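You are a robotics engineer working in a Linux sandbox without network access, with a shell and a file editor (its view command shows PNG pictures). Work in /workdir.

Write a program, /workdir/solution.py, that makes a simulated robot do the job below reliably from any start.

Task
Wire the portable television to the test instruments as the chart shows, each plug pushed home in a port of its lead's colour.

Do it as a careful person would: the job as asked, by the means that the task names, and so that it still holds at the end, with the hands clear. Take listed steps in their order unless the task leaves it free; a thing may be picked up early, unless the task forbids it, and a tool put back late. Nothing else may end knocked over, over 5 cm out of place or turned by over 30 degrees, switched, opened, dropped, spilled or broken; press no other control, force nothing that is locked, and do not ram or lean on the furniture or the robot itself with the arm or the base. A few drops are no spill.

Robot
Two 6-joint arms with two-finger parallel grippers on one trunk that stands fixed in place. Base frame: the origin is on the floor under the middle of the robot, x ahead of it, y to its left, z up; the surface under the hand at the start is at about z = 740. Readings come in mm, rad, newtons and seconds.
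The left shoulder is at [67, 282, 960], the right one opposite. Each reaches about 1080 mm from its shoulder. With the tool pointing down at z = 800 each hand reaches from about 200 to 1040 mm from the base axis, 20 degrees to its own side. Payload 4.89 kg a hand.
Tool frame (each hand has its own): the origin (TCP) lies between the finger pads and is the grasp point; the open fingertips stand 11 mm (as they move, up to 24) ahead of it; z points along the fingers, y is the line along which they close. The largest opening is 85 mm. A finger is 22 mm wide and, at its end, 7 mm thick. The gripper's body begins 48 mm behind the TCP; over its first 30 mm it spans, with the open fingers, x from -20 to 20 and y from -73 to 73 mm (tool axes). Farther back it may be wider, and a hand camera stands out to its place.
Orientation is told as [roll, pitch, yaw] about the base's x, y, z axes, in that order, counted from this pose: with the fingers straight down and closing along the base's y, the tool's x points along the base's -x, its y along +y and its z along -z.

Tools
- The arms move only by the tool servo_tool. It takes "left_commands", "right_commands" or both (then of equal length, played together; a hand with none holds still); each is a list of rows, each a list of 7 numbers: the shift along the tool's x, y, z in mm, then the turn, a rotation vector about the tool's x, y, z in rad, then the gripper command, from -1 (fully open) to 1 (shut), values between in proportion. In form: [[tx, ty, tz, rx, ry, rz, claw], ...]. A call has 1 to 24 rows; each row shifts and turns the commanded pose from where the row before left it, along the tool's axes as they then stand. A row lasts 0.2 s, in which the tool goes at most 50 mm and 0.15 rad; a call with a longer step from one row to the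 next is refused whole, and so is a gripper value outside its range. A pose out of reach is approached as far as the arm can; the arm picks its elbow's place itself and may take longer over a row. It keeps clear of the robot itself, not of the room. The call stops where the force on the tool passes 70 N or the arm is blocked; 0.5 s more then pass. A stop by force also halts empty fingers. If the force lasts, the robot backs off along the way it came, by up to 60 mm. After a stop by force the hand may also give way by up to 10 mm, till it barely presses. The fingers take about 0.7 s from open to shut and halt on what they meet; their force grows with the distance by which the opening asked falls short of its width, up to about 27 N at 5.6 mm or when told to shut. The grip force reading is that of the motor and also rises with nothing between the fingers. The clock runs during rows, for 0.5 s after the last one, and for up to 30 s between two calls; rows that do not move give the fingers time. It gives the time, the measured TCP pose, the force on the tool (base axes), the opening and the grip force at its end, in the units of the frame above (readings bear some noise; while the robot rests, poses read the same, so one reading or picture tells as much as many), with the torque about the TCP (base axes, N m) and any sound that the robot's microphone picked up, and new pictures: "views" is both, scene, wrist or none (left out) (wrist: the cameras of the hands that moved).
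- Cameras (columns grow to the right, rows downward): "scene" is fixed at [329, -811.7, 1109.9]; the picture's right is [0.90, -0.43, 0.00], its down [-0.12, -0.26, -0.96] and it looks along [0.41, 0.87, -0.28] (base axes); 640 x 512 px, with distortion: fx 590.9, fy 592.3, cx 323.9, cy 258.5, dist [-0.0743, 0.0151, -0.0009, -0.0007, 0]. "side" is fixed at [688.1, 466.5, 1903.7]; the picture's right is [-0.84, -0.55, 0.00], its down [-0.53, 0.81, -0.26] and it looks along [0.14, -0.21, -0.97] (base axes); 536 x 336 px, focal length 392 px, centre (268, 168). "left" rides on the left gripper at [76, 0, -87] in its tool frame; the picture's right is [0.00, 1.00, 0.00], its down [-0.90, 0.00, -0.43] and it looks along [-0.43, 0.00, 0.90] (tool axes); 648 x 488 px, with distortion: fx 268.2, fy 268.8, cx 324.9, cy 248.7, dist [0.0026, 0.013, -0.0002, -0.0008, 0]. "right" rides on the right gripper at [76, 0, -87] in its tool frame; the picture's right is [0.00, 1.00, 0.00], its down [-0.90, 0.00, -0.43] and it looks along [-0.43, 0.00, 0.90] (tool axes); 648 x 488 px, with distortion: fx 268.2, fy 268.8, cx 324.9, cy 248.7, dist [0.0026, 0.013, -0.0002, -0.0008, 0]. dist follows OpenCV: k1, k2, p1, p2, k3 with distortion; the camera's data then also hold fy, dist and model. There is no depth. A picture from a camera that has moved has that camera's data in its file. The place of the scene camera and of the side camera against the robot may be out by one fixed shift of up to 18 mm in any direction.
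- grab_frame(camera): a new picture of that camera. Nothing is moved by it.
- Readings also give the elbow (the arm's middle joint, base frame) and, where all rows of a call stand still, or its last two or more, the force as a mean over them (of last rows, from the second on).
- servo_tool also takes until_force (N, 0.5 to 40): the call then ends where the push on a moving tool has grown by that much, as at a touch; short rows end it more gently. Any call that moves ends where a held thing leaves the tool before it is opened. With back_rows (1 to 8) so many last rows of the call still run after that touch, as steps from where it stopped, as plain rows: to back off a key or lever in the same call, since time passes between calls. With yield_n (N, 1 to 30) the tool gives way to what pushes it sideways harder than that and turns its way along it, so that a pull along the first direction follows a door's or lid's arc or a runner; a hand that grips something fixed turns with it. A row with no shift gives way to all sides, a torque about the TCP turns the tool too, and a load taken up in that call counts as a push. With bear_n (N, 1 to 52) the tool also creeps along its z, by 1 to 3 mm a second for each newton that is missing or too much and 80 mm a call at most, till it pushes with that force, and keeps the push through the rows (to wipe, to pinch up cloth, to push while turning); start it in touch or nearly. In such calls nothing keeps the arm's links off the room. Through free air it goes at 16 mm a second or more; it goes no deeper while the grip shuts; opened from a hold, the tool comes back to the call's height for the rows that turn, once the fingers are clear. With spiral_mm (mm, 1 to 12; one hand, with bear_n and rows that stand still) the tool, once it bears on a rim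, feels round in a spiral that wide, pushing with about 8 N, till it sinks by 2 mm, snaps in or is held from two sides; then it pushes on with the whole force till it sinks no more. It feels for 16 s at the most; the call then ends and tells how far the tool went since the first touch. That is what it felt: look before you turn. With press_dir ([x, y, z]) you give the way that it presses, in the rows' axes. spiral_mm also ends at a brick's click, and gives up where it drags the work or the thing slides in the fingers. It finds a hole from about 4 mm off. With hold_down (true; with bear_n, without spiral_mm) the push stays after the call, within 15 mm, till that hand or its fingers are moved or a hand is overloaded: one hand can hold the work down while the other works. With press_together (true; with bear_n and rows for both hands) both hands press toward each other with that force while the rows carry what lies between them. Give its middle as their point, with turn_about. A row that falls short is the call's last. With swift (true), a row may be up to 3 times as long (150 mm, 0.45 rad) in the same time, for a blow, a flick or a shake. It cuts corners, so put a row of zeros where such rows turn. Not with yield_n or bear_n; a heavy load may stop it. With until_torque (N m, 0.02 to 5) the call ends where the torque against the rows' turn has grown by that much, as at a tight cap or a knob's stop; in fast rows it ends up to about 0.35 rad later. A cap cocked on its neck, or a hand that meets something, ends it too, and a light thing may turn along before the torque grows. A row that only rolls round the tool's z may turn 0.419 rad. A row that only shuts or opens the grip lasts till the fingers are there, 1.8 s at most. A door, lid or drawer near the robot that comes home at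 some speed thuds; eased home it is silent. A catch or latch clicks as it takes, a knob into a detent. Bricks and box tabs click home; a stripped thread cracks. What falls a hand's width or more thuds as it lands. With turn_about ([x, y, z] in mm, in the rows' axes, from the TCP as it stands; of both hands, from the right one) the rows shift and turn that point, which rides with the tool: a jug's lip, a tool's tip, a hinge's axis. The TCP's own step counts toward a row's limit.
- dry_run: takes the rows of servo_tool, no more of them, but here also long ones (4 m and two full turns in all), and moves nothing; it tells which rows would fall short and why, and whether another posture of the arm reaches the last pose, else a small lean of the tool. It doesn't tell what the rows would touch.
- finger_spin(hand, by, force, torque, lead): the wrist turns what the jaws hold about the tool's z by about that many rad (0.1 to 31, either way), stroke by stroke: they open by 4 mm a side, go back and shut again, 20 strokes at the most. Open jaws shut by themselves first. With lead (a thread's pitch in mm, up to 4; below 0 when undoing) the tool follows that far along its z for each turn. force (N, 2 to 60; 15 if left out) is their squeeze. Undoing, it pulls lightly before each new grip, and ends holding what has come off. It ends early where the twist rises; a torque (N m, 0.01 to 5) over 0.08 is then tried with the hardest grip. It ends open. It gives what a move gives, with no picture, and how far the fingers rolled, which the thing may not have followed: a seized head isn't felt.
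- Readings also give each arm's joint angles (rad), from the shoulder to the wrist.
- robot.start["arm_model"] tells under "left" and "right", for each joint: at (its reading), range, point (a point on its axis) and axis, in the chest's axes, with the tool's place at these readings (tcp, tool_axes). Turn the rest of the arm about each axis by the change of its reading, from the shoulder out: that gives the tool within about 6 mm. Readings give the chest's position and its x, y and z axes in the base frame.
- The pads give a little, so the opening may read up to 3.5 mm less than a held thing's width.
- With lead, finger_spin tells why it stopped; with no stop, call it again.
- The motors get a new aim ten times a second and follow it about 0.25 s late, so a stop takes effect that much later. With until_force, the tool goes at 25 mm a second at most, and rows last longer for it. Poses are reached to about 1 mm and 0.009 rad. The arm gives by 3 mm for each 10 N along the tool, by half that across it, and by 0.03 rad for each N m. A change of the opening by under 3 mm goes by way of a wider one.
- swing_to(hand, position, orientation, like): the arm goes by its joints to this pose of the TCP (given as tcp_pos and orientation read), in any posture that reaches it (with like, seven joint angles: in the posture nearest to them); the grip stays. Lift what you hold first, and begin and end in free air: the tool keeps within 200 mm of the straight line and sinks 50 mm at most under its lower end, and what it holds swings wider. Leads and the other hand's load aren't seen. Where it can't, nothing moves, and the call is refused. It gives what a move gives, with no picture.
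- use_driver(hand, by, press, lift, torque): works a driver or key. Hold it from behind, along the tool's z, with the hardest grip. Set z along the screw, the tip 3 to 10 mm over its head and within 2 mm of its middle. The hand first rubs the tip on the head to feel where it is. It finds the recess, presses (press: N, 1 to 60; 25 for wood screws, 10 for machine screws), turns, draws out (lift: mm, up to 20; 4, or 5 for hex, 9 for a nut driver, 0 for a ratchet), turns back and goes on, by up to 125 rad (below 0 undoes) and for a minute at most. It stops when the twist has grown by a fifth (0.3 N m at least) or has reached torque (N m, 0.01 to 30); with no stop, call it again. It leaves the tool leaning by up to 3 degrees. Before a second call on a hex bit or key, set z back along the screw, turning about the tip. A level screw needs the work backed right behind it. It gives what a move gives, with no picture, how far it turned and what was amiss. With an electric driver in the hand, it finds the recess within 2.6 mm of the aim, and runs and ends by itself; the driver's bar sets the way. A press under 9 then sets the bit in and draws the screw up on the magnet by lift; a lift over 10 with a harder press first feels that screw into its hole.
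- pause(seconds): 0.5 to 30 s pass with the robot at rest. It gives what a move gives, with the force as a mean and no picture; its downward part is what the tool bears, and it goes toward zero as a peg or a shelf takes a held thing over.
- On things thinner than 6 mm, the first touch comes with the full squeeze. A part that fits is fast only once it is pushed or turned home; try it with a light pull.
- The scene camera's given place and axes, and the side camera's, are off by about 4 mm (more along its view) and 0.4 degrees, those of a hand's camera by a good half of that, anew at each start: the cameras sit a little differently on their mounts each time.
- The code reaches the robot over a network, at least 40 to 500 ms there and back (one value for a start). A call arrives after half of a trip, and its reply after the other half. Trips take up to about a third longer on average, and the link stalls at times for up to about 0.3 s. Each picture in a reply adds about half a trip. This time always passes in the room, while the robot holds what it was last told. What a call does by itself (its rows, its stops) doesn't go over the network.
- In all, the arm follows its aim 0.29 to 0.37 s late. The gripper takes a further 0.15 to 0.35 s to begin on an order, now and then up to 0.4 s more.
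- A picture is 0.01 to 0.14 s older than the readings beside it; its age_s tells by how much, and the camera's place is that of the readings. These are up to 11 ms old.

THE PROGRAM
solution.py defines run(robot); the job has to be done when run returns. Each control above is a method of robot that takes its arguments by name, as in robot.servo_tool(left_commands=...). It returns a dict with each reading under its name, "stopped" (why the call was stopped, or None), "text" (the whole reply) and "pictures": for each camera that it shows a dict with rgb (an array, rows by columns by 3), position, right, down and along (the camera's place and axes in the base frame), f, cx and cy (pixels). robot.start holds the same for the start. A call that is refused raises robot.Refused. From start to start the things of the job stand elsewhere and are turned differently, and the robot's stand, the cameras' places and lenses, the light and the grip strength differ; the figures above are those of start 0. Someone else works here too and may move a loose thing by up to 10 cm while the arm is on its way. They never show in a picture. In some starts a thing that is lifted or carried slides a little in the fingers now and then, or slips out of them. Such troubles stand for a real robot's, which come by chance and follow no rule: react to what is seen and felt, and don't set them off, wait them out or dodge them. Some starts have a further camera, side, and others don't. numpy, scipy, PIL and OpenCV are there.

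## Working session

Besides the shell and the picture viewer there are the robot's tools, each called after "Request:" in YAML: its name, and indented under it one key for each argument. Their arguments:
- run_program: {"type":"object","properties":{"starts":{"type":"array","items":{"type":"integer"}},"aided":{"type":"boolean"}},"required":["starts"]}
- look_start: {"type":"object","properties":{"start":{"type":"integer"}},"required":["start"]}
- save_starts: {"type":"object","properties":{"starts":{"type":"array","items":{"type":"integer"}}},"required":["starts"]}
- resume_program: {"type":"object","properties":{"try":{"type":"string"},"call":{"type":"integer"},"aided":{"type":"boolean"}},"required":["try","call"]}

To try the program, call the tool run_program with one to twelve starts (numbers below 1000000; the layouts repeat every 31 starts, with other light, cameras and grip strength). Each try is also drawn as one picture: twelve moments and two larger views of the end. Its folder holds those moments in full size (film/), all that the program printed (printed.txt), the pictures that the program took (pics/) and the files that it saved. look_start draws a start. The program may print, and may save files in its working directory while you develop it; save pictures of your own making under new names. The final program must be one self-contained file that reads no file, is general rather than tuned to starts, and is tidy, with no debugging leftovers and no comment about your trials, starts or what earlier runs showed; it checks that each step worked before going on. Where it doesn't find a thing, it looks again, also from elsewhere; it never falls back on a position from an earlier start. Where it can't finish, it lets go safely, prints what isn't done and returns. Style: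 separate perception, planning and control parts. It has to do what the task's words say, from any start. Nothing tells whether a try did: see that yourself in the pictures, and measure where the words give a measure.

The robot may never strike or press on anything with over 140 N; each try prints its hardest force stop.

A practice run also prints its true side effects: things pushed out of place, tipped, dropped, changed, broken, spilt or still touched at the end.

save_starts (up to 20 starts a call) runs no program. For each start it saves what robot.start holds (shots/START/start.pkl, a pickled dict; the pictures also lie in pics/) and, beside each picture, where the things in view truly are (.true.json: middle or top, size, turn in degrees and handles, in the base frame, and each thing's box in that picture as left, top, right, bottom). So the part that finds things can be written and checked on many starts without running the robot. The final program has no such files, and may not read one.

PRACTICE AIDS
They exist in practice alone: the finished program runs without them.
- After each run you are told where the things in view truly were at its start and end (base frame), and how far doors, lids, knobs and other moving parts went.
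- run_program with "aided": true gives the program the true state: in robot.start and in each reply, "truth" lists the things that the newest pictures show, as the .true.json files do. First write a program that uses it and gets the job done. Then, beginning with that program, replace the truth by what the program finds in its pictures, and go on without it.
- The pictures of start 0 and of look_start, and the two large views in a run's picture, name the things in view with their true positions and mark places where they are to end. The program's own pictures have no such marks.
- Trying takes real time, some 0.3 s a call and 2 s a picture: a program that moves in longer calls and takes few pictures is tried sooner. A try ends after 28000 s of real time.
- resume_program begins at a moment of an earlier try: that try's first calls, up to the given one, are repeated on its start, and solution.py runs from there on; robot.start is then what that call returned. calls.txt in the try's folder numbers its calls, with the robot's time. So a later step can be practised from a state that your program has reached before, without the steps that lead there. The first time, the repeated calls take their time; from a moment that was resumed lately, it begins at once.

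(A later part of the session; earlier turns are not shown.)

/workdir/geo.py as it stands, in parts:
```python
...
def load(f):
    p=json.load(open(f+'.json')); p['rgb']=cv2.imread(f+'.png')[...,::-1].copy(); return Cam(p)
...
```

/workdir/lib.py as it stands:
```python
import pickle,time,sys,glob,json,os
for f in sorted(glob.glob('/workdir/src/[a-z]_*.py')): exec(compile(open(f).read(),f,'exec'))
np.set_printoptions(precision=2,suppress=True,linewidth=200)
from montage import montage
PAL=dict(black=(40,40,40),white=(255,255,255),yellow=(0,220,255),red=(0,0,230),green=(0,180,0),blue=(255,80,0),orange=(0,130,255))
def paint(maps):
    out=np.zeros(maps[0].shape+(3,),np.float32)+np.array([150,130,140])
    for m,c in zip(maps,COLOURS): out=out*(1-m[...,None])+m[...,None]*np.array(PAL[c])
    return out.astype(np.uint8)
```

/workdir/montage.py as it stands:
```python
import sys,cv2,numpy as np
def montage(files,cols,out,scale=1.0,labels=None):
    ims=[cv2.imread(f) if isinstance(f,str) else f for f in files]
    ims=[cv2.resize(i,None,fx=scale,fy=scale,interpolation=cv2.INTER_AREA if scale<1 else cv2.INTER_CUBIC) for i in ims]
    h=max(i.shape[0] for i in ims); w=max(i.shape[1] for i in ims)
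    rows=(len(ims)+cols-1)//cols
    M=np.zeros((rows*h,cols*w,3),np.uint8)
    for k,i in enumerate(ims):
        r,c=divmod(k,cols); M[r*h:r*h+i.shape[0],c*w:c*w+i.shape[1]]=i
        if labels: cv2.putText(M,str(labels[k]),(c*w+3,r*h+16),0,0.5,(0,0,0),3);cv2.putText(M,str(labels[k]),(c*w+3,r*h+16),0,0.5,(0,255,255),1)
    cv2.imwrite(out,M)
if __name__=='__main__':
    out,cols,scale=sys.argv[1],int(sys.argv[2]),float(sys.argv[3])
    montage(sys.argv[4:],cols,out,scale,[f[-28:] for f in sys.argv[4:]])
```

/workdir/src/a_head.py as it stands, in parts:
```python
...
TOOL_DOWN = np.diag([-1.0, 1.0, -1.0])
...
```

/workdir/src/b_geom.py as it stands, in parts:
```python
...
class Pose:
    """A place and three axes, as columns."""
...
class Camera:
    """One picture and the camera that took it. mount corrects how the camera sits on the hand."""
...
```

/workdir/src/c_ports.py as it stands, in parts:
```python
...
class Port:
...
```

Request:
run_program:
  starts: [0,1,2,3,4,5,6,7]
  aided: true

```text
start 0: the program ran to its end; ended at 1053 s after 590 calls; force stops 0; side effects: none; picture: runs/007_start0/film.png
truly, at the start (base frame, mm): black test lead middle [676.0, 376.0, 745.0]; black plug middle [762.0, 424.0, 747.0], turned 128.0 degrees; black plug middle [793.0, 384.0, 746.0], turned 92.0 degrees; white test lead middle [698.0, 287.0, 743.0]; white plug middle [817.0, 280.0, 746.0], turned -104.0 degrees; white plug middle [797.0, 236.0, 746.0], turned -103.0 degrees; yellow test lead middle [665.0, 129.0, 743.0]; yellow plug middle [763.0, 190.0, 746.0], turned -72.0 degrees; yellow plug middle [783.0, 147.0, 746.0], turned -70.0 degrees; red test lead middle [649.0, 83.0, 744.0]; red plug middle [766.0, 88.0, 747.0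], turned -96.0 degrees; red plug middle [758.0, 42.0, 746.0], turned -100.0 degrees; green test lead middle [687.0, -29.0, 743.0]; green plug middle [797.0, -67.0, 746.0], turned -121.0 degrees; green plug middle [773.0, -108.0, 746.0], turned -121.0 degrees; blue test lead middle [653.0, -193.0, 743.0]
truly, at the end (base frame, mm): black test lead middle [765.0, 441.0, 760.0]; black plug middle [872.0, 446.0, 776.0], turned 90.0 degrees; black plug middle [827.0, 346.0, 747.0], turned 34.0 degrees; white test lead middle [828.0, 218.0, 772.0]; white plug middle [864.0, 360.0, 776.0], turned -88.0 degrees; white plug middle [872.0, 153.0, 776.0], turned -94.0 degrees; yellow test lead middle [772.0, 230.0, 773.0]; yellow plug middle [867.0, 316.0, 776.0], turned -90.0 degrees; yellow plug middle [868.0, 114.0, 776.0], turned -94.0 degrees; red test lead middle [752.0, 151.0, 755.0]; red plug middle [831.0, 284.0, 748.0], turned -38.0 degrees; red plug middle [868.0, 75.0, 776.0], turned -95.0 degrees; green test lead middle [734.0, 7.0, 743.0]; green plug middle [856.0, 10.0, 775.0], turned -105.0 degrees; green plug middle [775.0, -118.0, 747.0], turned -145.0 degrees; blue test lead middle [757.0, -188.0, 778.0]
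8 filled

start 1: the program ran to its end; ended at 976 s after 566 calls; force stops 1, the hardest at 70 N; side effects: none; picture: runs/007_start1/film.png
truly, at the start (base frame, mm): black test lead middle [730.0, 302.0, 743.0]; black plug middle [836.0, 346.0, 746.0], turned -80.0 degrees; black plug middle [845.0, 299.0, 746.0], turned -80.0 degrees; white test lead middle [679.0, 191.0, 743.0]; white plug middle [788.0, 231.0, 746.0], turned -82.0 degrees; white plug middle [794.0, 183.0, 746.0], turned -82.0 degrees; yellow test lead middle [681.0, 61.0, 744.0]; yellow plug middle [789.0, 124.0, 746.0], turned -68.0 degrees; yellow plug middle [789.0, 76.0, 746.0], turned -68.0 degrees; red test lead middle [664.0, 6.0, 745.0]; red plug middle [793.0, -3.0, 746.0], turned -98.0 degrees; red plug middle [756.0, -42.0, 746.0], turned -102.0 degrees; green test lead middle [630.0, -49.0, 742.0]; green plug middle [737.0, -92.0, 746.0], turned -123.0 degrees; green plug middle [714.0, -132.0, 746.0], turned -124.0 degrees; blue test lead middle [620.0, -227.0, 741.0]
truly, at the end (base frame, mm): black test lead middle [763.0, 298.0, 751.0]; black plug middle [875.0, 387.0, 776.0], turned -89.0 degrees; black plug middle [838.0, 158.0, 747.0], turned -127.0 degrees; white test lead middle [776.0, 183.0, 761.0]; white plug middle [855.0, 161.0, 748.0], turned -107.0 degrees; white plug middle [875.0, 96.0, 776.0], turned -93.0 degrees; yellow test lead middle [793.0, 179.0, 773.0]; yellow plug middle [875.0, 275.0, 776.0], turned -92.0 degrees; yellow plug middle [869.0, 57.0, 775.0], turned -90.0 degrees; red test lead middle [760.0, 101.0, 764.0]; red plug middle [851.0, 219.0, 749.0], turned -65.0 degrees; red plug middle [875.0, 18.0, 776.0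], turned -92.0 degrees; green test lead middle [716.0, -18.0, 743.0]; green plug middle [852.0, -45.0, 747.0], turned -112.0 degrees; green plug middle [726.0, -152.0, 747.0], turned -163.0 degrees; blue test lead middle [773.0, -244.0, 746.0]
8 filled

start 2: the program ran to its end; ended at 1076 s after 578 calls; force stops 0; side effects: none; picture: runs/007_start2/film.png
truly, at the start (base frame, mm): black test lead middle [735.0, 341.0, 743.0]; black plug middle [814.0, 424.0, 746.0], turned -54.0 degrees; black plug middle [841.0, 383.0, 746.0], turned -57.0 degrees; white test lead middle [681.0, 301.0, 744.0]; white plug middle [794.0, 285.0, 747.0], turned -105.0 degrees; white plug middle [781.0, 243.0, 746.0], turned -108.0 degrees; yellow test lead middle [686.0, 125.0, 743.0]; yellow plug middle [791.0, 177.0, 746.0], turned -75.0 degrees; yellow plug middle [803.0, 130.0, 746.0], turned -75.0 degrees; red test lead middle [686.0, 8.0, 743.0]; red plug middle [776.0, 68.0, 746.0], turned -72.0 degrees; red plug middle [810.0, 27.0, 746.0], turned -75.0 degrees; green test lead middle [696.0, -38.0, 745.0]; green plug middle [805.0, -80.0, 746.0], turned -122.0 degrees; green plug middle [781.0, -118.0, 746.0], turned -124.0 degrees; blue test lead middle [683.0, -196.0, 743.0]
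truly, at the end (base frame, mm): black test lead middle [779.0, 220.0, 771.0]; black plug middle [865.0, 174.0, 750.0], turned 90.0 degrees; black plug middle [841.0, 145.0, 747.0], turned 20.0 degrees; white test lead middle [790.0, 203.0, 772.0]; white plug middle [876.0, 308.0, 776.0], turned -89.0 degrees; white plug middle [873.0, 96.0, 776.0], turned -93.0 degrees; yellow test lead middle [782.0, 174.0, 760.0]; yellow plug middle [878.0, 263.0, 776.0], turned -90.0 degrees; yellow plug middle [870.0, 58.0, 776.0], turned -93.0 degrees; red test lead middle [764.0, 104.0, 756.0]; red plug middle [864.0, 192.0, 747.0], turned -106.0 degrees; red plug middle [871.0, 18.0, 776.0], turned -93.0 degrees; green test lead middle [710.0, -26.0, 743.0]; green plug middle [839.0, -40.0, 747.0], turned -107.0 degrees; green plug middle [781.0, -122.0, 747.0], turned -126.0 degrees; blue test lead middle [780.0, -221.0, 748.0]
8 filled

start 3: the program ran to its end; ended at 775 s after 410 calls; force stops 1, the hardest at 70 N; side effects: none; picture: runs/007_start3/film.png
truly, at the start (base frame, mm): black test lead middle [715.0, 343.0, 743.0]; black plug middle [799.0, 422.0, 746.0], turned -59.0 degrees; black plug middle [824.0, 381.0, 746.0], turned -59.0 degrees; white test lead middle [729.0, 244.0, 743.0]; white plug middle [841.0, 274.0, 746.0], turned -85.0 degrees; white plug middle [842.0, 226.0, 746.0], turned -86.0 degrees; yellow test lead middle [672.0, 142.0, 745.0]; yellow plug middle [788.0, 161.0, 746.0], turned 104.0 degrees; yellow plug middle [772.0, 114.0, 748.0], turned 66.0 degrees; red test lead middle [666.0, -8.0, 743.0]; red plug middle [776.0, 33.0, 746.0], turned -81.0 degrees; red plug middle [783.0, -14.0, 746.0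], turned -82.0 degrees; green test lead middle [713.0, -84.0, 743.0]; green plug middle [825.0, -48.0, 746.0], turned -83.0 degrees; green plug middle [829.0, -96.0, 746.0], turned -84.0 degrees; blue test lead middle [650.0, -254.0, 743.0]
truly, at the end (base frame, mm): black test lead middle [762.0, 104.0, 761.0]; black plug middle [875.0, 139.0, 776.0], turned -93.0 degrees; black plug middle [865.0, 100.0, 749.0], turned -69.0 degrees; white test lead middle [820.0, 77.0, 767.0]; white plug middle [859.0, 182.0, 747.0], turned -76.0 degrees; white plug middle [873.0, 100.0, 776.0], turned -91.0 degrees; yellow test lead middle [773.0, 90.0, 757.0]; yellow plug middle [839.0, 194.0, 747.0], turned 137.0 degrees; yellow plug middle [874.0, 61.0, 776.0], turned 87.0 degrees; red test lead middle [742.0, 10.0, 750.0]; red plug middle [820.0, 72.0, 747.0], turned -70.0 degrees; red plug middle [872.0, 22.0, 776.0], turned -92.0 degrees; green test lead middle [753.0, -75.0, 752.0]; green plug middle [870.0, -17.0, 776.0], turned -93.0 degrees; green plug middle [834.0, -205.0, 747.0], turned -139.0 degrees; blue test lead middle [780.0, -154.0, 762.0]
10 filled

start 4: the program ran to its end; ended at 805 s after 383 calls; force stops 0; side effects: none; picture: runs/007_start4/film.png
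truly, at the start (base frame, mm): black test lead middle [702.0, 345.0, 743.0]; black plug middle [815.0, 369.0, 746.0], turned -90.0 degrees; black plug middle [815.0, 321.0, 746.0], turned -90.0 degrees; white test lead middle [686.0, 263.0, 743.0]; white plug middle [799.0, 285.0, 746.0], turned -91.0 degrees; white plug middle [798.0, 237.0, 746.0], turned -91.0 degrees; yellow test lead middle [688.0, 74.0, 744.0]; yellow plug middle [767.0, 153.0, 746.0], turned -59.0 degrees; yellow plug middle [797.0, 123.0, 747.0], turned -53.0 degrees; red test lead middle [701.0, 52.0, 744.0]; red plug middle [817.0, 77.0, 746.0], turned -89.0 degrees; red plug middle [813.0, 28.0, 746.0], turned -91.0 degrees; green test lead middle [721.0, -39.0, 743.0]; green plug middle [837.0, -26.0, 746.0], turned -95.0 degrees; green plug middle [832.0, -73.0, 746.0], turned -95.0 degrees; blue test lead middle [691.0, -271.0, 743.0]
truly, at the end (base frame, mm): black test lead middle [789.0, 254.0, 763.0]; black plug middle [875.0, 388.0, 776.0], turned -90.0 degrees; black plug middle [875.0, 117.0, 776.0], turned -92.0 degrees; white test lead middle [765.0, 173.0, 772.0]; white plug middle [836.0, 290.0, 747.0], turned -62.0 degrees; white plug middle [871.0, 79.0, 776.0], turned -93.0 degrees; yellow test lead middle [770.0, 144.0, 755.0]; yellow plug middle [864.0, 255.0, 776.0], turned -89.0 degrees; yellow plug middle [877.0, 39.0, 776.0], turned -90.0 degrees; red test lead middle [768.0, 104.0, 758.0]; red plug middle [864.0, 210.0, 776.0], turned -89.0 degrees; red plug middle [877.0, 0.0, 776.0], turned -91.0 degrees; green test lead middle [772.0, -139.0, 756.0]; green plug middle [877.0, -39.0, 776.0], turned -89.0 degrees; green plug middle [870.0, -247.0, 776.0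], turned -96.0 degrees; blue test lead middle [850.0, -167.0, 764.0]
13 filled

start 5: the program ran to its end; ended at 545 s after 275 calls; force stops 0; side effects: none; picture: runs/007_start5/film.png
truly, at the start (base frame, mm): black test lead middle [722.0, 409.0, 743.0]; black plug middle [836.0, 421.0, 746.0], turned -96.0 degrees; black plug middle [831.0, 374.0, 746.0], turned -96.0 degrees; white test lead middle [680.0, 322.0, 743.0]; white plug middle [793.0, 301.0, 746.0], turned -113.0 degrees; white plug middle [775.0, 256.0, 746.0], turned -113.0 degrees; yellow test lead middle [677.0, 174.0, 743.0]; yellow plug middle [792.0, 195.0, 746.0], turned -91.0 degrees; yellow plug middle [791.0, 147.0, 746.0], turned -91.0 degrees; red test lead middle [717.0, 49.0, 743.0]; red plug middle [834.0, 41.0, 746.0], turned -106.0 degrees; red plug middle [821.0, -5.0, 746.0], turned -106.0 degrees; green test lead middle [676.0, -33.0, 743.0]; green plug middle [791.0, -56.0, 746.0], turned -113.0 degrees; green plug middle [772.0, -100.0, 746.0], turned -113.0 degrees; blue test lead middle [686.0, -197.0, 743.0]
truly, at the end (base frame, mm): black test lead middle [787.0, 307.0, 762.0]; black plug middle [867.0, 444.0, 776.0], turned -91.0 degrees; black plug middle [876.0, 170.0, 776.0], turned -92.0 degrees; white test lead middle [778.0, 241.0, 756.0]; white plug middle [873.0, 356.0, 775.0], turned -89.0 degrees; white plug middle [876.0, 131.0, 776.0], turned -92.0 degrees; yellow test lead middle [777.0, 202.0, 757.0]; yellow plug middle [878.0, 312.0, 776.0], turned -90.0 degrees; yellow plug middle [877.0, 92.0, 776.0], turned -91.0 degrees; red test lead middle [766.0, 84.0, 751.0]; red plug middle [775.0, -15.0, 747.0], turned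 177.0 degrees; red plug middle [876.0, 53.0, 776.0], turned -91.0 degrees; green test lead middle [756.0, -167.0, 750.0]; green plug middle [841.0, -50.0, 747.0], turned -48.0 degrees; green plug middle [877.0, -220.0, 776.0], turned -90.0 degrees; blue test lead middle [834.0, -112.0, 775.0]
12 filled

start 6: the program ran to its end; ended at 1076 s after 563 calls; force stops 0; side effects: none; picture: runs/007_start6/film.png
truly, at the start (base frame, mm): black test lead middle [698.0, 317.0, 743.0]; black plug middle [795.0, 380.0, 746.0], turned -69.0 degrees; black plug middle [812.0, 335.0, 746.0], turned -69.0 degrees; white test lead middle [703.0, 206.0, 743.0]; white plug middle [803.0, 264.0, 746.0], turned -71.0 degrees; white plug middle [818.0, 219.0, 746.0], turned -71.0 degrees; yellow test lead middle [631.0, 149.0, 743.0]; yellow plug middle [764.0, 163.0, 747.0], turned -86.0 degrees; yellow plug middle [719.0, 89.0, 746.0], turned -105.0 degrees; red test lead middle [719.0, 31.0, 743.0]; red plug middle [835.0, -8.0, 746.0], turned -116.0 degrees; red plug middle [805.0, -38.0, 746.0], turned -118.0 degrees; green test lead middle [629.0, -125.0, 744.0]; green plug middle [739.0, -79.0, 746.0], turned -79.0 degrees; green plug middle [744.0, -129.0, 747.0], turned -81.0 degrees; blue test lead middle [679.0, -173.0, 743.0]
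truly, at the end (base frame, mm): black test lead middle [780.0, 261.0, 763.0]; black plug middle [867.0, 392.0, 776.0], turned -86.0 degrees; black plug middle [875.0, 132.0, 776.0], turned -94.0 degrees; white test lead middle [774.0, 203.0, 759.0]; white plug middle [876.0, 307.0, 776.0], turned -90.0 degrees; white plug middle [874.0, 93.0, 776.0], turned -93.0 degrees; yellow test lead middle [773.0, 162.0, 757.0]; yellow plug middle [878.0, 262.0, 776.0], turned -90.0 degrees; yellow plug middle [875.0, 54.0, 776.0], turned -93.0 degrees; red test lead middle [764.0, 41.0, 750.0]; red plug middle [778.0, -64.0, 747.0], turned -177.0 degrees; red plug middle [872.0, 15.0, 776.0], turned -92.0 degrees; green test lead middle [722.0, -32.0, 744.0]; green plug middle [848.0, -39.0, 747.0], turned -105.0 degrees; green plug middle [809.0, -110.0, 747.0], turned -114.0 degrees; blue test lead middle [792.0, -57.0, 754.0]
8 filled

start 7: the program ran to its end; ended at 1040 s after 602 calls; force stops 9, the hardest at 75 N; side effects: none; picture: runs/007_start7/film.png
truly, at the start (base frame, mm): black test lead middle [730.0, 410.0, 743.0]; black plug middle [825.0, 474.0, 746.0], turned -68.0 degrees; black plug middle [843.0, 430.0, 746.0], turned -68.0 degrees; white test lead middle [712.0, 278.0, 744.0]; white plug middle [802.0, 335.0, 746.0], turned -73.0 degrees; white plug middle [838.0, 290.0, 746.0], turned -78.0 degrees; yellow test lead middle [715.0, 251.0, 744.0]; yellow plug middle [832.0, 249.0, 747.0], turned -102.0 degrees; yellow plug middle [822.0, 202.0, 746.0], turned -103.0 degrees; red test lead middle [693.0, 37.0, 743.0]; red plug middle [803.0, 76.0, 746.0], turned -83.0 degrees; red plug middle [809.0, 28.0, 746.0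], turned -83.0 degrees; green test lead middle [652.0, -69.0, 743.0]; green plug middle [767.0, -48.0, 746.0], turned -91.0 degrees; green plug middle [766.0, -95.0, 746.0], turned -91.0 degrees; blue test lead middle [668.0, -186.0, 743.0]
truly, at the end (base frame, mm): black test lead middle [731.0, 171.0, 747.0]; black plug middle [840.0, 190.0, 749.0], turned -91.0 degrees; black plug middle [838.0, 177.0, 747.0], turned -81.0 degrees; white test lead middle [771.0, 234.0, 752.0]; white plug middle [874.0, 371.0, 775.0], turned -91.0 degrees; white plug middle [810.0, 73.0, 748.0], turned -104.0 degrees; yellow test lead middle [772.0, 160.0, 746.0]; yellow plug middle [785.0, 44.0, 747.0], turned 9.0 degrees; yellow plug middle [842.0, 63.0, 746.0], turned 23.0 degrees; red test lead middle [710.0, 38.0, 745.0]; red plug middle [804.0, 90.0, 747.0], turned -82.0 degrees; red plug middle [835.0, 47.0, 751.0], turned -80.0 degrees; green test lead middle [720.0, -24.0, 746.0]; green plug middle [848.0, 7.0, 746.0], turned -92.0 degrees; green plug middle [793.0, -143.0, 747.0], turned -138.0 degrees; blue test lead middle [778.0, -249.0, 774.0]
5 filled
```

```bash
cd /workdir && head -9 runs/007_start1/log.txt | cut -c1-100; grep -n '^#' runs/007_start1/log.txt | head -24 | cut -c1-520; sed -n '36,62p' runs/007_start1/log.txt | cut -c1-170
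```

```text
1  l t2 [ 500.1  400.3 1021.2] [0 0 0] F [-0.4  1.   0. ] o 85.4   
2 scan r t4 [ 778.3 -320.7  902.5] [  0 -32   0] F [-0.3  0.5 -0.2] o 27.3 PIC  
3 scan r t6 [ 779.8 -169.5  903.4] [  0 -32   0] F [-1.5 -0.4 -0.4] o 27.3 PIC  
4 scan r t8 [778.5 -19.4 903.1] [  0 -32   0] F [0.4 0.3 0.2] o 27.3 PIC  
5 cal r t10 [827.7 -60.2 882.8] [  0 -30  35] F [1.  0.2 0.3] o 27.3 PIC  
6 cal r t12 [ 824.8 -310.3  882.9] [  0 -30  35] F [-0.3 -0.4 -0.1] o 27.3 PIC  
7 cal r t14 [ 824.9 -295.   881.6] [  0 -30 -30] F [ 0.  -0.5  0.4] o 27.3 PIC  
8 cal r t17 [826.7 -49.3 882.6] [  0 -30 -35] F [-0.4  0.1 -0.2] o 27.3 PIC  
9 bench r t19 [801.  -50.9 902.8] [0 0 0] F [ 0.   0.3 -0.2] o 27.3 PIC  
23:# ports [('orange', array([ 883.9, -390.6,  776.3]), 0), ('blue', array([ 884. , -320.7,  776.2]), 0), ('green', array([ 884. , -270.8,  776.2]), 0), ('orange', array([ 884.3, -117.7,  776.1]), 0), ('blue', array([884.3, -78.7, 776.1]), 0), ('green', array([884.5, -39.8, 776. ]), 0), ('red', array([884.7,  -0.7, 775.9]), 0), ('yellow', array([884.7,  38.4, 775.9]), 0), ('white', array([884.8,  77.3, 775.8]), 0), ('black', array([884.7, 116.4, 775.9]), 0), ('red', array([884.7, 216.5, 776. ]), 0), ('yellow', arra
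24:# black [<bla 857.0 299.0 746.5 7d s0.79>, <bla 848.0 347.0 746.5 7d s0.76>]
25:# white [<whi 798.5 231.5 746.5 7d s0.76>, <whi 804.5 183.5 746.5 7d s0.73>]
26:# yellow [<yel 796.1 127.1 746.5 22d s0.90>, <yel 796.1 79.1 746.5 22d s0.90>]
27:# red [<red 801.5 -4.6 746.5 -7d s0.86>, <red 763.6 -45.4 746.5 -15d s0.84>]
28:# green [<gre 742.7 -95.3 746.5 -30d s0.87>, <gre 719.2 -137.3 746.5 -38d s0.85>]
29:# blue [<blu 740.0 -261.1 746.5 -7d s0.88>, <blu 743.0 -213.1 746.5 -7d s0.87>]
30:# orange [<ora 781.1 -393.6 746.5 -22d s0.91>, <ora 797.6 -348.6 746.5 -22d s0.91>]
34:# spot [<whi 798.4 231.9 746.5 7d s0.82>, <whi 805.9 183.9 746.5 7d s0.80>]
35:# fit [<whi 796.7 231.5 746.5 8d s0.53>, <whi 803.2 183.6 746.5 7d s0.43>]
45:# depth white -0.2 {'snap'}
47:# holds True
53:# spot [<whi 811.4 172.9 746.5 -38d s0.86>]
54:# fit [<whi 811.2 175.0 746.5 -35d s0.58>]
64:# depth white 0.3 {'snap'}
66:# holds True
72:# spot [<yel 796.7 79.1 746.5 22d s0.93>, <yel 796.7 127.1 746.5 22d s0.77>]
73:# fit [<yel 795.6 78.6 746.5 22d s0.79>, <yel 795.5 126.1 746.5 22d s0.57>]
83:# depth yellow -0.3 {'snap'}
85:# holds True
91:# spot [<yel 811.7 140.5 746.5 22d s0.90>]
92:# fit [<yel 809.0 139.9 746.5 25d s0.72>]
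102:# depth yellow -0.2 {'snap'}
104:# holds True
26 hover l t60 [774.6 227.5 816.8] [  0 -20   8] F [0.1 0.9 0.5] o 26.9 PIC  
27 down l t61 [774.4 227.4 796.9] [  0 -20   8] F [-0.3  0.8  0. ] o 26.9   
28 down l t63 [773.  228.5 767.8] [  0 -20   8] F [-0.4 -0.5 -0.3] o 26.6   
29 shut l t65 [773.  228.5 767.8] [ -1 -20   8] F [-0.4  0.5 -0.2] o 12.7   
30 lift l t66 [773.1 229.1 822.2] [  0 -20   8] F [0.4 0.7 0.7] o 12.7 PIC  
31 carry l t68 [827.6 305.8 822.8] [  0 -21   0] F [-0.1  0.4 -0.4] o 12.7 PIC  
32 standoff l t70 [840.  306.8 796.6] [  0 -20  -1] F [-0.1 -0.8  0.3] o 12.7 PIC  
33 aim 0 0 l t71 [845.7 307.1 796.4] [  0 -20   0] F [ 0.3  0.7 -0.9] o 12.7   
34 push l t74 [861.2 306.7 796.8] [  0 -19   0] F [-0.4 -0.3 -0.7] o 12.7 PIC row 13 (left hand): the force on the tool changed by as muc heard: snap 
# depth white -0.2 {'snap'}
35 pull l t76 [861.  306.8 796.6] [  0 -20   0] F [ 1.1 -0.2 -0.4] o 12.7  row 6 (left hand): the force on the tool changed by as much 
# holds True
36 release l t78 [861.2 307.7 796.4] [  0 -20   0] F [-0.2 -0.9  0.2] o 22.5   
37 release l t80 [820.5 307.2 896.8] [  0 -20   0] F [-1.   0.  -0.1] o 22.5   
38 local white l t82 [817.  116.4 867.8] [ 0 -4  0] F [-0.4  0.5  0.1] o 27.7 PIC  
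39 local white l t84 [772.3 180.7 878. ] [  0 -22   0] F [-1.   0.2 -0.2] o 27.7 PIC  
40 local white l t85 [815.9 246.9 868.1] [ 0 -4  0] F [ 0.3 -0.7  0.2] o 27.7 PIC  
# spot [<whi 811.4 172.9 746.5 -38d s0.86>]
# fit [<whi 811.2 175.0 746.5 -35d s0.58>]
41 hover l t88 [793.1 187.7 816.9] [  0 -20 -35] F [ 0.8 -0.1 -0.4] o 27.7 PIC  
42 down l t89 [792.9 187.6 797.5] [  0 -20 -35] F [ 0.3 -0.2  0.3] o 27.7   
43 down l t91 [791.8 188.6 766.2] [  0 -20 -35] F [-0.3 -0.6  0.2] o 27.7   
44 shut l t93 [791.8 188.7 766.5] [  0 -20 -35] F [-0.3  1.   0.9] o 12.8   
45 lift l t94 [791.4 188.7 821.2] [  0 -20 -35] F [ 0.2  0.5 -0.7] o 12.8 PIC  
46 carry l t96 [826.3  78.  820.6] [  0 -20   0] F [-0.6 -0.2 -0.3] o 12.8 PIC  
47 standoff l t98 [840.9  77.7 796.3] [  0 -20   0] F [-0.5 -0.8 -0.3] o 12.8 PIC  
48 aim 0 0 l t99 [845.3  77.  795.6] [  0 -20   0] F [ 0.2 -0.2 -0.2] o 12.8   
```

View /workdir/runs/007_start4/film.png

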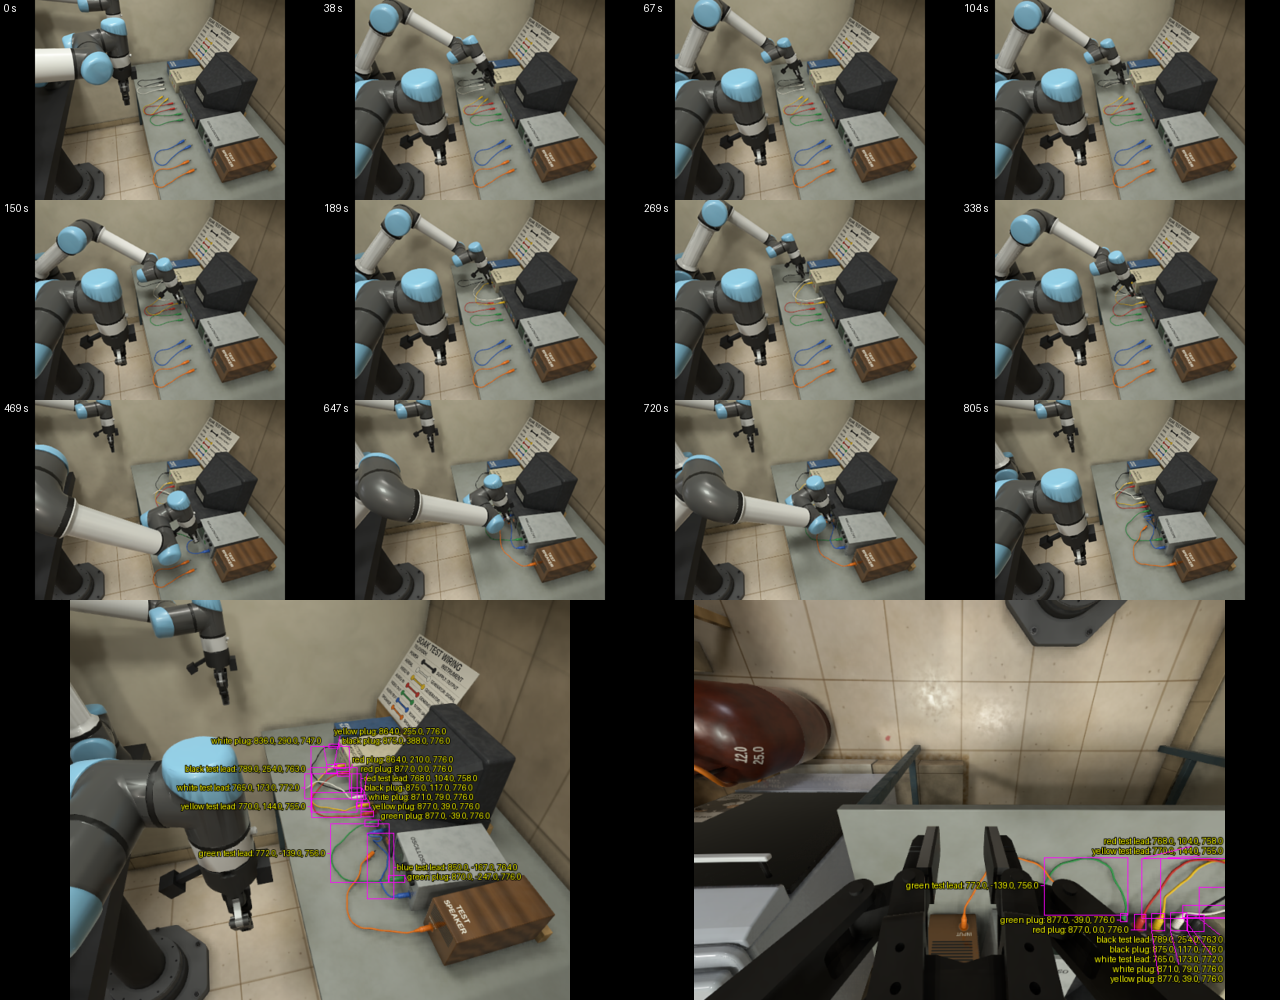

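```bash
cd /workdir && cat > summ.py <<'E'
import sys,re,glob
for d in sorted(glob.glob(f'runs/{sys.argv[1]}*')):
    out=[];n=0
    for l in open(d+'/log.txt'):
        if l[0]!='#': n=l.split()[0]
        if l.startswith('# fit'): out.append(f'| {l[8:11]}@{n}')
        elif l.startswith('# depth'): out.append(l.split()[3]+('S' if 'snap' in l else ''))
        elif l.startswith('# holds') and 'False' in l: out.append('LOOSE')
        elif 'pop' in l or 'thud' in l: out.append(f'{l.split("heard:")[-1].strip()}@{n}')
        if l[0]!='#' and ('70' in l.split(' o ')[-1][6:] or 'passed' in l): out.append(f'STOP@{n}')
    print(d[9:],' '.join(out))
E
python3 summ.py 007 | sed -E 's/(-?[0-9]+)\.[0-9]/\1/g' | cut -c1-760
```

```text
start0 | whi@25 0S | whi@40 0S | yel@55 -0 -0 -11 -0 -10 -10 -9 | yel@88 -1S | yel@103 -0S | bla@118 0S | bla@133 | bla@142 | bla@151 | red@160 -0S | red@175 -13 -12 -10 -10 -10 -9 -7 | red@208 -14 -14 -13 -12 -11 -11 -11 | red@241 -14 -13 -12 -12 -11 -11 -10 | blu@275 -0S | blu@290 -15 -15 -15 -15 -15 -15 -15 | blu@323 -15 -15 -15 -15 -15 -15 -15 | blu@356 -15 -15 -15 -15 -15 -15 -15 | gre@389 -10 -10 -10 -10 -10 -10 -10 | gre@422 -11 -10 -10 -10 -11 -11 -10 | gre@455 -10 -10 -10 -10 -10 -10 -11 | gre@488 -11 -10 -11 -10 -11 -11 -11 | ora@521 -0S | ora@536 -16 -16 -17 -16 -17 -16 -16 | ora@569 | ora@578
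start1 | whi@25 -0S | whi@40 0S | yel@55 -0S | yel@70 -0S | bla@85 -1S | bla@100 pop@106 4 4 4 4 4 4 4 | bla@133 | red@136 0S | red@151 -4 -3 -2 -2 -1 -1 -1 | red@184 -14 -14 -14 -14 -14 -14 -14 | red@217 -19 -18 -18 -18 -18 -19 -18 | blu@251 -0S | blu@266 -19 -19 -19 -19 -19 -19 -19 | blu@299 STOP@308 -9 -9 -9 -9 -9 -9 -9 | blu@332 -6 -5 -5 -5 -5 -5 -5 | gre@365 -21 -20 -19 -19 -19 -19 -18 | gre@398 -20 -20 -13 -10 -10 -9 -9 | gre@431 -19 -18 -19 -18 -18 -18 -18 | gre@464 -19 -19 -19 -18 -18 -18 -18 | ora@497 0S | ora@512 | ora@521 | ora@530 -2 -0 -0 -0 -1 -0 -0
start2 | whi@25 0S | whi@40 0S | yel@55 0S | yel@70 0S | bla@85 0S | bla@100 pop@106 4 4 4 4 4 4 4 | bla@133 | bla@142 | red@145 0S | red@160 | red@172 -16 -15 -13 -8 5 5 5 | red@205 -11 -10 -7 -6 -5 -4 -3 | blu@239 -1S | blu@254 -11 -11 -11 -10 -11 -10 -11 | blu@287 | blu@296 -12 -12 -12 -12 -12 -12 -12 | gre@329 -8 -8 -8 -8 -8 -8 -8 | gre@362 -9 -9 -9 -9 -9 -9 -9 | gre@395 -8 -8 -8 -8 -8 -8 -8 | gre@428 -11 -11 -11 -11 -11 -11 -11 | ora@461 -12 -11 -2 -10 -1 -10 -10 | ora@494 1S | ora@509 -11 -10 -10 -10 -10 -10 -10 | ora@542 -9 -9 -8 -9 -9 -9 -9
start3 | whi@25 1S | whi@40 0S | yel@55 pop@63 -14 -14 -13 -12 -11 -10 -10 | yel@88 4 4 4 3 4 3 4 | yel@121 -0S | yel@136 -15 -15 -15 -15 -15 -15 -15 | bla@169 -0S | bla@184 pop@190 -23 -22 -22 -21 -3 pop@206 -12 -3S | red@217 0S | 
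@232 | 
@235 | 
@238 | blu@242 -0S | blu@257 -0S | gre@272 -0S | gre@287 | gre@296 -13 -6 -13 -13 -13 -6 -13 | gre@329 | ora@338 -1S | ora@353 | ora@362 STOP@369 | ora@374 -9 -9 -8 -8 -9 -8 -9
start4 | whi@25 -0S | whi@40 -1S | yel@55 -13 -13 -0S | yel@76 -0S | bla@91 0S | bla@106 | bla@115 | bla@124 pop@127 -0S | red@139 -1S | red@154 -1S | blu@170 -0S | blu@185 -0S | gre@200 -1S | gre@215 4 4 4 4 4 4 4 | gre@248 -12 0S | ora@266 -1S | ora@281 -15 -14 -14 -14 -13 5 5 | ora@314 -8 -1 -9 -9 -8 -1 -8 | ora@347 -4 -4 -13 -4 -13 -13 -13
start5 | whi@25 -0S | whi@40 -0S | yel@55 -0S | yel@70 -0S | bla@85 -0S | bla@100 | bla@109 -0S | red@124 0S | red@139 thud@145 | red@151 | blu@155 -0S | blu@170 -2S | gre@185 -9 -9 -16 -8 -8 -15 -14 | gre@218 -0S | ora@233 -0S | ora@248 -16 -16 -16 -2S
start6 | whi@25 -0S | whi@40 -10 -0S | yel@58 -11 -11 -3 -10 -10 -9 -9 | yel@91 -1S | yel@106 -1S | bla@121 -0S | bla@136 -2S | red@151 -0S | red@166 | red@178 | blu@182 -6 -5 -5 -5 -5 -5 -5 | blu@215 -23 -4 -3 -3 -4 -3 -3 | blu@248 -20 -20 -5 -5 -4 -4 -4 | blu@281 -19 -19 -19 -19 -19 -19 -18 | gre@314 -20 -19 -18 -18 -17 -17 -17 | gre@347 -19 -18 -18 -18 -19 -18 -18 | gre@380 -21 -19 -19 -19 -18 -18 -18 | gre@413 -22 -13 -13 -13 -13 -13 -13 | ora@446 -1S | ora@461 -23 -12 -10 -10 -10 -10 -10 | ora@494 -20 -18 -17 -18 -18 -18 -18 | ora@527 -22 -21 -22 -21 -21 -21 -20
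start7 | whi@25 -0S | whi@40 -0S | yel@55 pop@61 -27 -24 -22 -22 -22 -22 -22 | yel@88 | yel@97 | bla@100 -0S | bla@115 | bla@124 pop@129 -15 -15 -15 -15 -15 -15 -15 | bla@157 | red@169 -23 -6 -6 -7 -6 -6 -6 | red@202 -17 -17 -17 -18 -17 -18 -17 | red@235 -15 -15 -15 -15 -14 -14 -15 | red@268 -23 -6 -6 -6 -6 -6 -6 | blu@302 -0S | blu@317 -19 -19 -19 -18 -18 -18 -19 | blu@350 -19 -19 -18 -19 -17 -17 -18 | blu@383 -18 -18 -18 -18 -17 -17 -17 | gre@416 -21 -20 -19 -19 -19 -19 -19 | gre@449 -21 -7 | gre@467 -21 -21 -21 -21 -20 -20 -20 | gre@500 -21 -18 -18 -18 -17 -18 -17 | ora@533 -1S | ora@548 | ora@557 STOP@563 STOP@565 -17 STOP@569 -20 STOP@571 -16 STOP@575 -15 STOP@578 -18 STOP@581 -21 STOP@584 -20 | ora@590 STOP@593
```

```bash
cd /workdir && cat >> lib.py <<'E'
def load_all(f):
    out=[]
    with open(f,'rb') as h:
        while True:
            try: out.append(pickle.load(h))
            except EOFError: return out
class Run:
    def __init__(s,d):
        s.d=d if '/' in d else '/workdir/runs/'+d; s.calls=load_all(s.d+'/calls.pkl'); s.kept=load_all(s.d+'/kept.pkl')
    def get(s,key,n=10**9):
        v=[k[key] for m,k in s.kept if key in k and m<=n]
        return v[-1] if v else [k[key] for m,k in s.kept if key in k][0]
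    def ports(s,n=10**9): return [Port(**p) for p in s.get('ports',n)]
    def cam(s,n):
        h=s.calls[n-1]['pics'][0]; f=f'{s.d}/pics/{n:03d}_{h}'
        p=json.load(open(f+'.json')); p['rgb']=cv2.imread(f+'.png')[...,::-1].copy()
        return Camera(p,h,s.get('mounts',n)[h])
    def pose(s,n):
        c=s.calls[n-1];h=c['hand']
        return Pose(np.array(c[h+'_tcp_pos'],float),Rotation.from_euler('xyz',c[h+'_orientation']).as_matrix()@TOOL_DOWN)
    def im(s,n): return s.cam(n).rgb[...,::-1].copy()
E
python3 - <<'E'
from lib import *
for st in (0,1,2,6):
    r=Run(f'007_start{st}'); prev={}
    print('start',st)
    for c in r.calls[:400]:
        for t in c.get('truth',[]):
            if 'plug' in t['name'] and abs(t['centre'][2]-776)<1.5 and t['centre'][0]>860 and t['name'][:3] in('yel','whi'):
                k=(t['name'][:3],t['centre'][1]>190)
                if k in prev and np.abs(np.subtract(prev[k][1],t['centre'])).max()>1.5: print('  ',k,prev[k],c['n'],c['tag'],t['centre'],t['yaw'])
                prev[k]=(c['n'],t['centre'])
E
sed -n '/^100 /,/^112 /p' runs/007_start1/log.txt | cut -c1-150; ls runs/007_start1/pics | wc -l; ls runs/007_start1/pics | tail -3
```

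```text
start 0
   ('yel', False) (73, [875.0, 89.0, 776.0]) 76 push [864.0, 86.0, 776.0] -89.0
   ('yel', False) (76, [864.0, 86.0, 776.0]) 97 push [878.0, 89.0, 776.0] -89.0
   ('whi', True) (180, [863.0, 357.0, 775.0]) 181 carry [864.0, 360.0, 775.0] -90.0
   ('whi', False) (179, [875.0, 128.0, 775.0]) 181 carry [871.0, 155.0, 775.0] -96.0
   ('yel', True) (180, [867.0, 312.0, 776.0]) 181 carry [867.0, 315.0, 776.0] -90.0
   ('yel', False) (179, [877.0, 89.0, 776.0]) 181 carry [868.0, 118.0, 777.0] -104.0
start 1
   ('whi', True) (33, [861.0, 307.0, 775.0]) 34 push [876.0, 307.0, 776.0] -90.0
   ('yel', True) (104, [878.0, 262.0, 776.0]) 106 carry [872.0, 238.0, 776.0] -84.0
   ('whi', False) (156, [875.0, 78.0, 775.0]) 157 carry [871.0, 109.0, 775.0] -98.0
   ('yel', True) (156, [872.0, 238.0, 776.0]) 157 carry [874.0, 269.0, 776.0] -91.0
   ('yel', False) (156, [877.0, 38.0, 777.0]) 157 carry [870.0, 73.0, 777.0] -109.0
   ('whi', False) (157, [871.0, 109.0, 775.0]) 158 standoff [871.0, 114.0, 775.0] -98.0
   ('yel', True) (157, [874.0, 269.0, 776.0]) 158 standoff [875.0, 275.0, 776.0] -93.0
   ('yel', False) (157, [870.0, 73.0, 777.0]) 158 standoff [869.0, 80.0, 777.0] -115.0
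   ('yel', False) (179, [866.0, 78.0, 776.0]) 180 release [866.0, 76.0, 776.0] -101.0
   ('yel', False) (180, [866.0, 76.0, 776.0]) 182 local red [862.0, 75.0, 775.0] -93.0
   ('whi', False) (306, [871.0, 113.0, 776.0]) 307 aim 0 0 [872.0, 109.0, 776.0] -96.0
   ('yel', False) (306, [862.0, 74.0, 775.0]) 307 aim 0 0 [864.0, 69.0, 775.0] -92.0
   ('whi', False) (307, [872.0, 109.0, 776.0]) 308 push [873.0, 104.0, 776.0] -95.0
   ('yel', False) (307, [864.0, 69.0, 775.0]) 308 push [866.0, 65.0, 775.0] -91.0
   ('whi', False) (340, [873.0, 104.0, 776.0]) 341 push [873.0, 102.0, 776.0] -95.0
   ('yel', False) (340, [866.0, 65.0, 775.0]) 341 push [867.0, 62.0, 775.0] -91.0
start 2
   ('whi', True) (60, [876.0, 307.0, 776.0]) 61 carry [875.0, 305.0, 776.0] -85.0
   ('whi', False) (75, [875.0, 77.0, 776.0]) 76 carry [875.0, 79.0, 776.0] -97.0
   ('whi', False) (164, [875.0, 78.0, 775.0]) 165 lift [875.0, 78.0, 777.0] -93.0
   ('whi', False) (165, [875.0, 78.0, 777.0]) 166 carry [871.0, 102.0, 776.0] -96.0
   ('yel', True) (165, [877.0, 261.0, 776.0]) 166 carry [878.0, 263.0, 776.0] -90.0
   ('yel', False) (165, [877.0, 40.0, 776.0]) 166 carry [868.0, 64.0, 776.0] -96.0
   ('yel', False) (176, [868.0, 64.0, 775.0]) 177 lift [868.0, 65.0, 777.0] -100.0
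   ('yel', False) (177, [868.0, 65.0, 777.0]) 178 carry [868.0, 63.0, 776.0] -95.0
start 6
   ('whi', True) (33, [861.0, 306.0, 776.0]) 34 push [876.0, 307.0, 776.0] -90.0
   ('whi', False) (49, [866.0, 75.0, 775.0]) 50 back [862.0, 75.0, 777.0] -90.0
   ('whi', False) (50, [862.0, 75.0, 777.0]) 52 push [876.0, 77.0, 776.0] -90.0
   ('yel', True) (67, [864.0, 260.0, 777.0]) 76 push [864.0, 263.0, 777.0] -90.0
   ('yel', True) (76, [864.0, 263.0, 777.0]) 85 push [865.0, 261.0, 775.0] -91.0
   ('yel', True) (85, [865.0, 261.0, 775.0]) 99 aim 0 0 [861.0, 264.0, 776.0] -91.0
   ('yel', True) (99, [861.0, 264.0, 776.0]) 100 push [878.0, 262.0, 776.0] -91.0
   ('whi', False) (171, [875.0, 78.0, 776.0]) 172 carry [872.0, 102.0, 776.0] -95.0
   ('yel', False) (171, [877.0, 39.0, 776.0]) 172 carry [871.0, 62.0, 776.0] -95.0
   ('whi', False) (190, [872.0, 102.0, 776.0]) 191 push [873.0, 97.0, 776.0] -94.0
   ('yel', False) (190, [871.0, 62.0, 776.0]) 191 push [873.0, 58.0, 776.0] -94.0
   ('whi', False) (226, [873.0, 97.0, 776.0]) 227 push [874.0, 94.0, 776.0] -93.0
   ('yel', False) (226, [873.0, 58.0, 776.0]) 227 push [874.0, 55.0, 776.0] -93.0
100 local black l t196 [815.8 364.7 869.1] [ 0 -4  0] F [-0.1 -1.  -0.3] o 27.5 PIC  
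# spot [<bla 858.0 298.3 746.5 -7d s0.51>]
# fit [<bla 855.3 299.2 746.5 -7d s0.51>]
101 hover l t198 [832.5 303.  815.7] [  0 -20  -7] F [-1.   0.3 -0.5] o 27.5 PIC  
102 down l t199 [831.7 300.7 797.9] [  0 -20  -7] F [ 0.  -1.   0.1] o 27.5   
103 down l t201 [832.8 302.8 766.7] [  0 -20  -7] F [ 0.5 -0.5 -0.7] o 27.5   
104 shut l t203 [832.8 302.9 766.9] [  0 -20  -7] F [0.7 0.5 0.5] o 13.0   
105 lift l t205 [832.3 303.1 817.3] [  0 -19  -7] F [ -3.    0.9 -10.6] o 13.2 PIC  
106 carry l t208 [830.3 117.4 826. ] [  0 -21   0] F [-0.5 -0.2 -0.4] o 13.2 PIC  heard: pop 
107 standoff l t210 [841.  116.6 796.9] [  0 -20   0] F [-0.7 -0.8 -0.4] o 13.2 PIC  
108 aim 0 0 l t211 [848.7 117.3 797. ] [  0 -20   0] F [-0.7  0.1  0.5] o 12.8   
109 push l t214 [866.6 117.  797.3] [  0 -19   0] F [-1.8 -0.5  0.4] o 12.8 PIC row 14 (left hand): the force on the tool changed by as muc 
# depth black 4.5 set()
110 back l t216 [848.2 117.2 796.4] [  0 -19   0] F [0.6 0.5 0.7] o 12.8   
111 aim 0 2.2 l t217 [848.  117.1 798.2] [  0 -20   0] F [ 0.2  0.3 -0.6] o 12.8   
112 push l t220 [866.7 117.1 799.2] [  0 -19   0] F [-14.1   0.9   2.3] o 12.8 PIC  
542
620_left.png
621_left.json
621_left.png
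```

```bash
cd /workdir && cat > pics.py <<'E'
from lib import *
# pics.py cols scale crop(0/1) run:n,n,n ...
cols,scale,crop=int(sys.argv[1]),float(sys.argv[2]),int(sys.argv[3]); ims=[];lab=[]
for a in sys.argv[4:]:
    d,ns=a.split(':'); r=Run(d)
    for n in ns.split(','):
        rng=range(int(n.split('-')[0]),int(n.split('-')[-1])+1)
        for k in rng:
            if r.calls[k-1]['pics']:
                im=r.im(k)
                im=np.clip(im*(125/np.median(im[:260])),0,255).astype(np.uint8)
                ims.append(im[{0:np.s_[:,:],1:np.s_[0:350,110:540],2:np.s_[190:370,245:405],3:np.s_[0:290,:]}[crop]]); lab.append(f"{d.split('start')[1]}:{k} {r.calls[k-1]['tag']}")
montage(ims,cols,'v/a.png',scale,lab)
E
python3 pics.py 4 0.85 1 007_start0:174-181 007_start1:150-157 007_start6:165-172
```

```text
Traceback (most recent call last):
  File "/workdir/pics.py", line 10, in <module>
    im=r.im(k)
  File "/workdir/lib.py", line 30, in im
    def im(s,n): return s.cam(n).rgb[...,::-1].copy()
                        ~~~~~^^^
  File "/workdir/lib.py", line 25, in cam
    p=json.load(open(f+'.json')); p['rgb']=cv2.imread(f+'.png')[...,::-1].copy()
                ~~~~^^^^^^^^^^^
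FileNotFoundError: [Errno 2] No such file or directory: '/workdir/runs/007_start0/pics/180_left.json'
```

View /workdir/v/a.png

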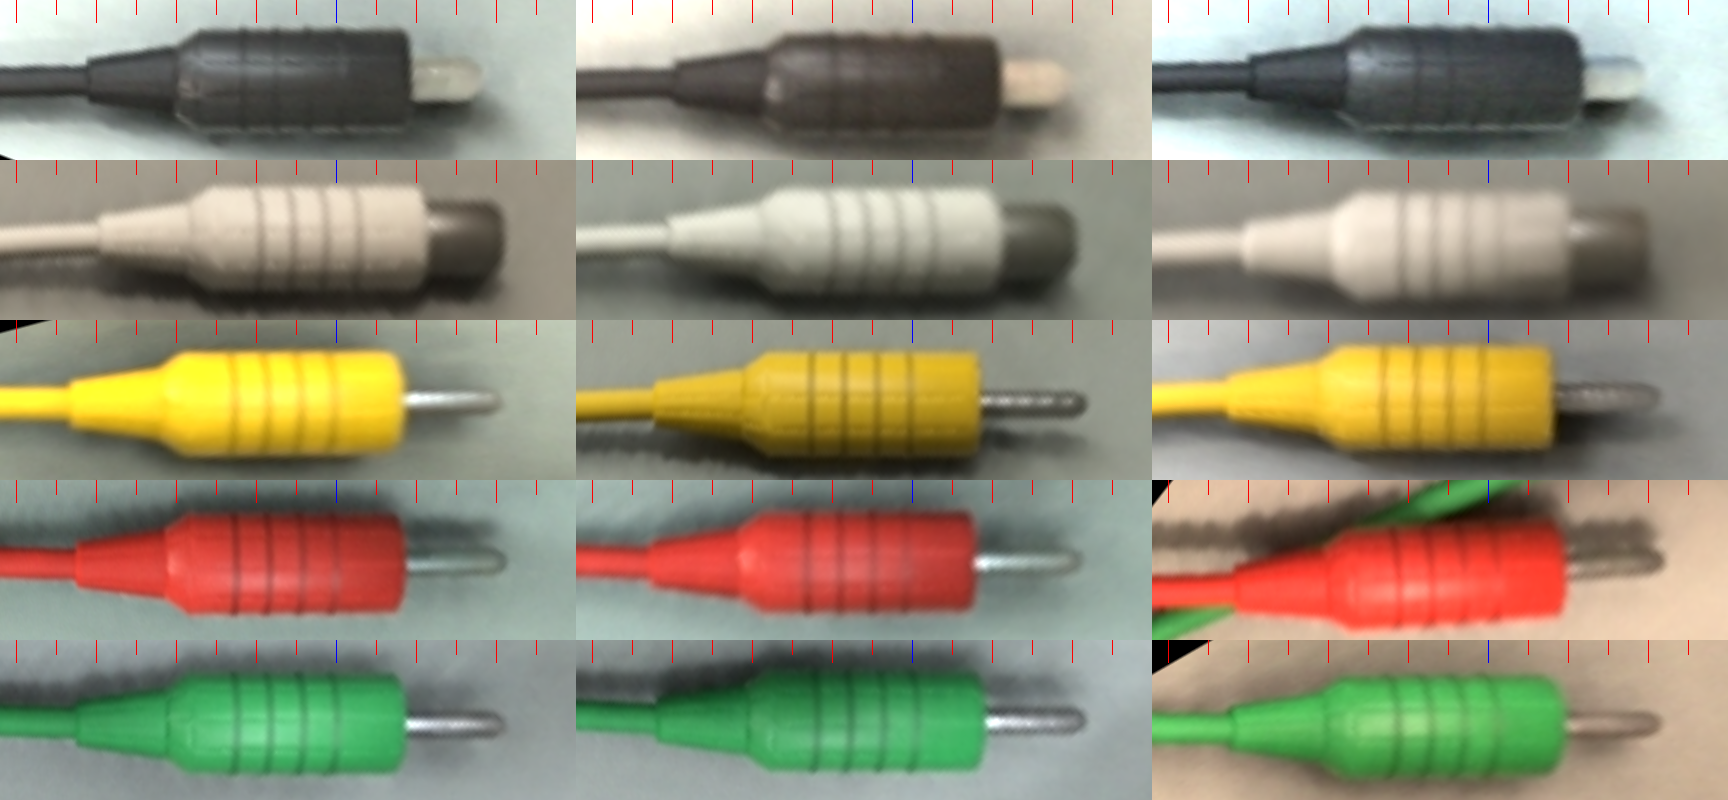

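```bash
cd /workdir && python3 - <<'E'
s=open('lib.py').read()
s=s.replace("s.kept=load_all(s.d+'/kept.pkl')","""s.kept=load_all(s.d+'/kept.pkl')
        fs=sorted((f[:-5] for f in glob.glob(s.d+'/pics/*.json') if not os.path.basename(f).startswith('000')),key=lambda f:int(os.path.basename(f).split('_')[0]))
        ns=[c['n'] for c in s.calls if c['pics']]; s.files=dict(zip(ns,fs[len(fs)-len(ns):]))
        if len(fs)!=len(ns): print('pic count',len(fs),len(ns))""")
s=s.replace("f=f'{s.d}/pics/{n:03d}_{h}'","f=s.files[n]")
open('lib.py','w').write(s)
E
python3 pics.py 4 0.85 1 007_start0:174-181 007_start1:150-157 007_start6:165-172
```

```text
(no output)
```

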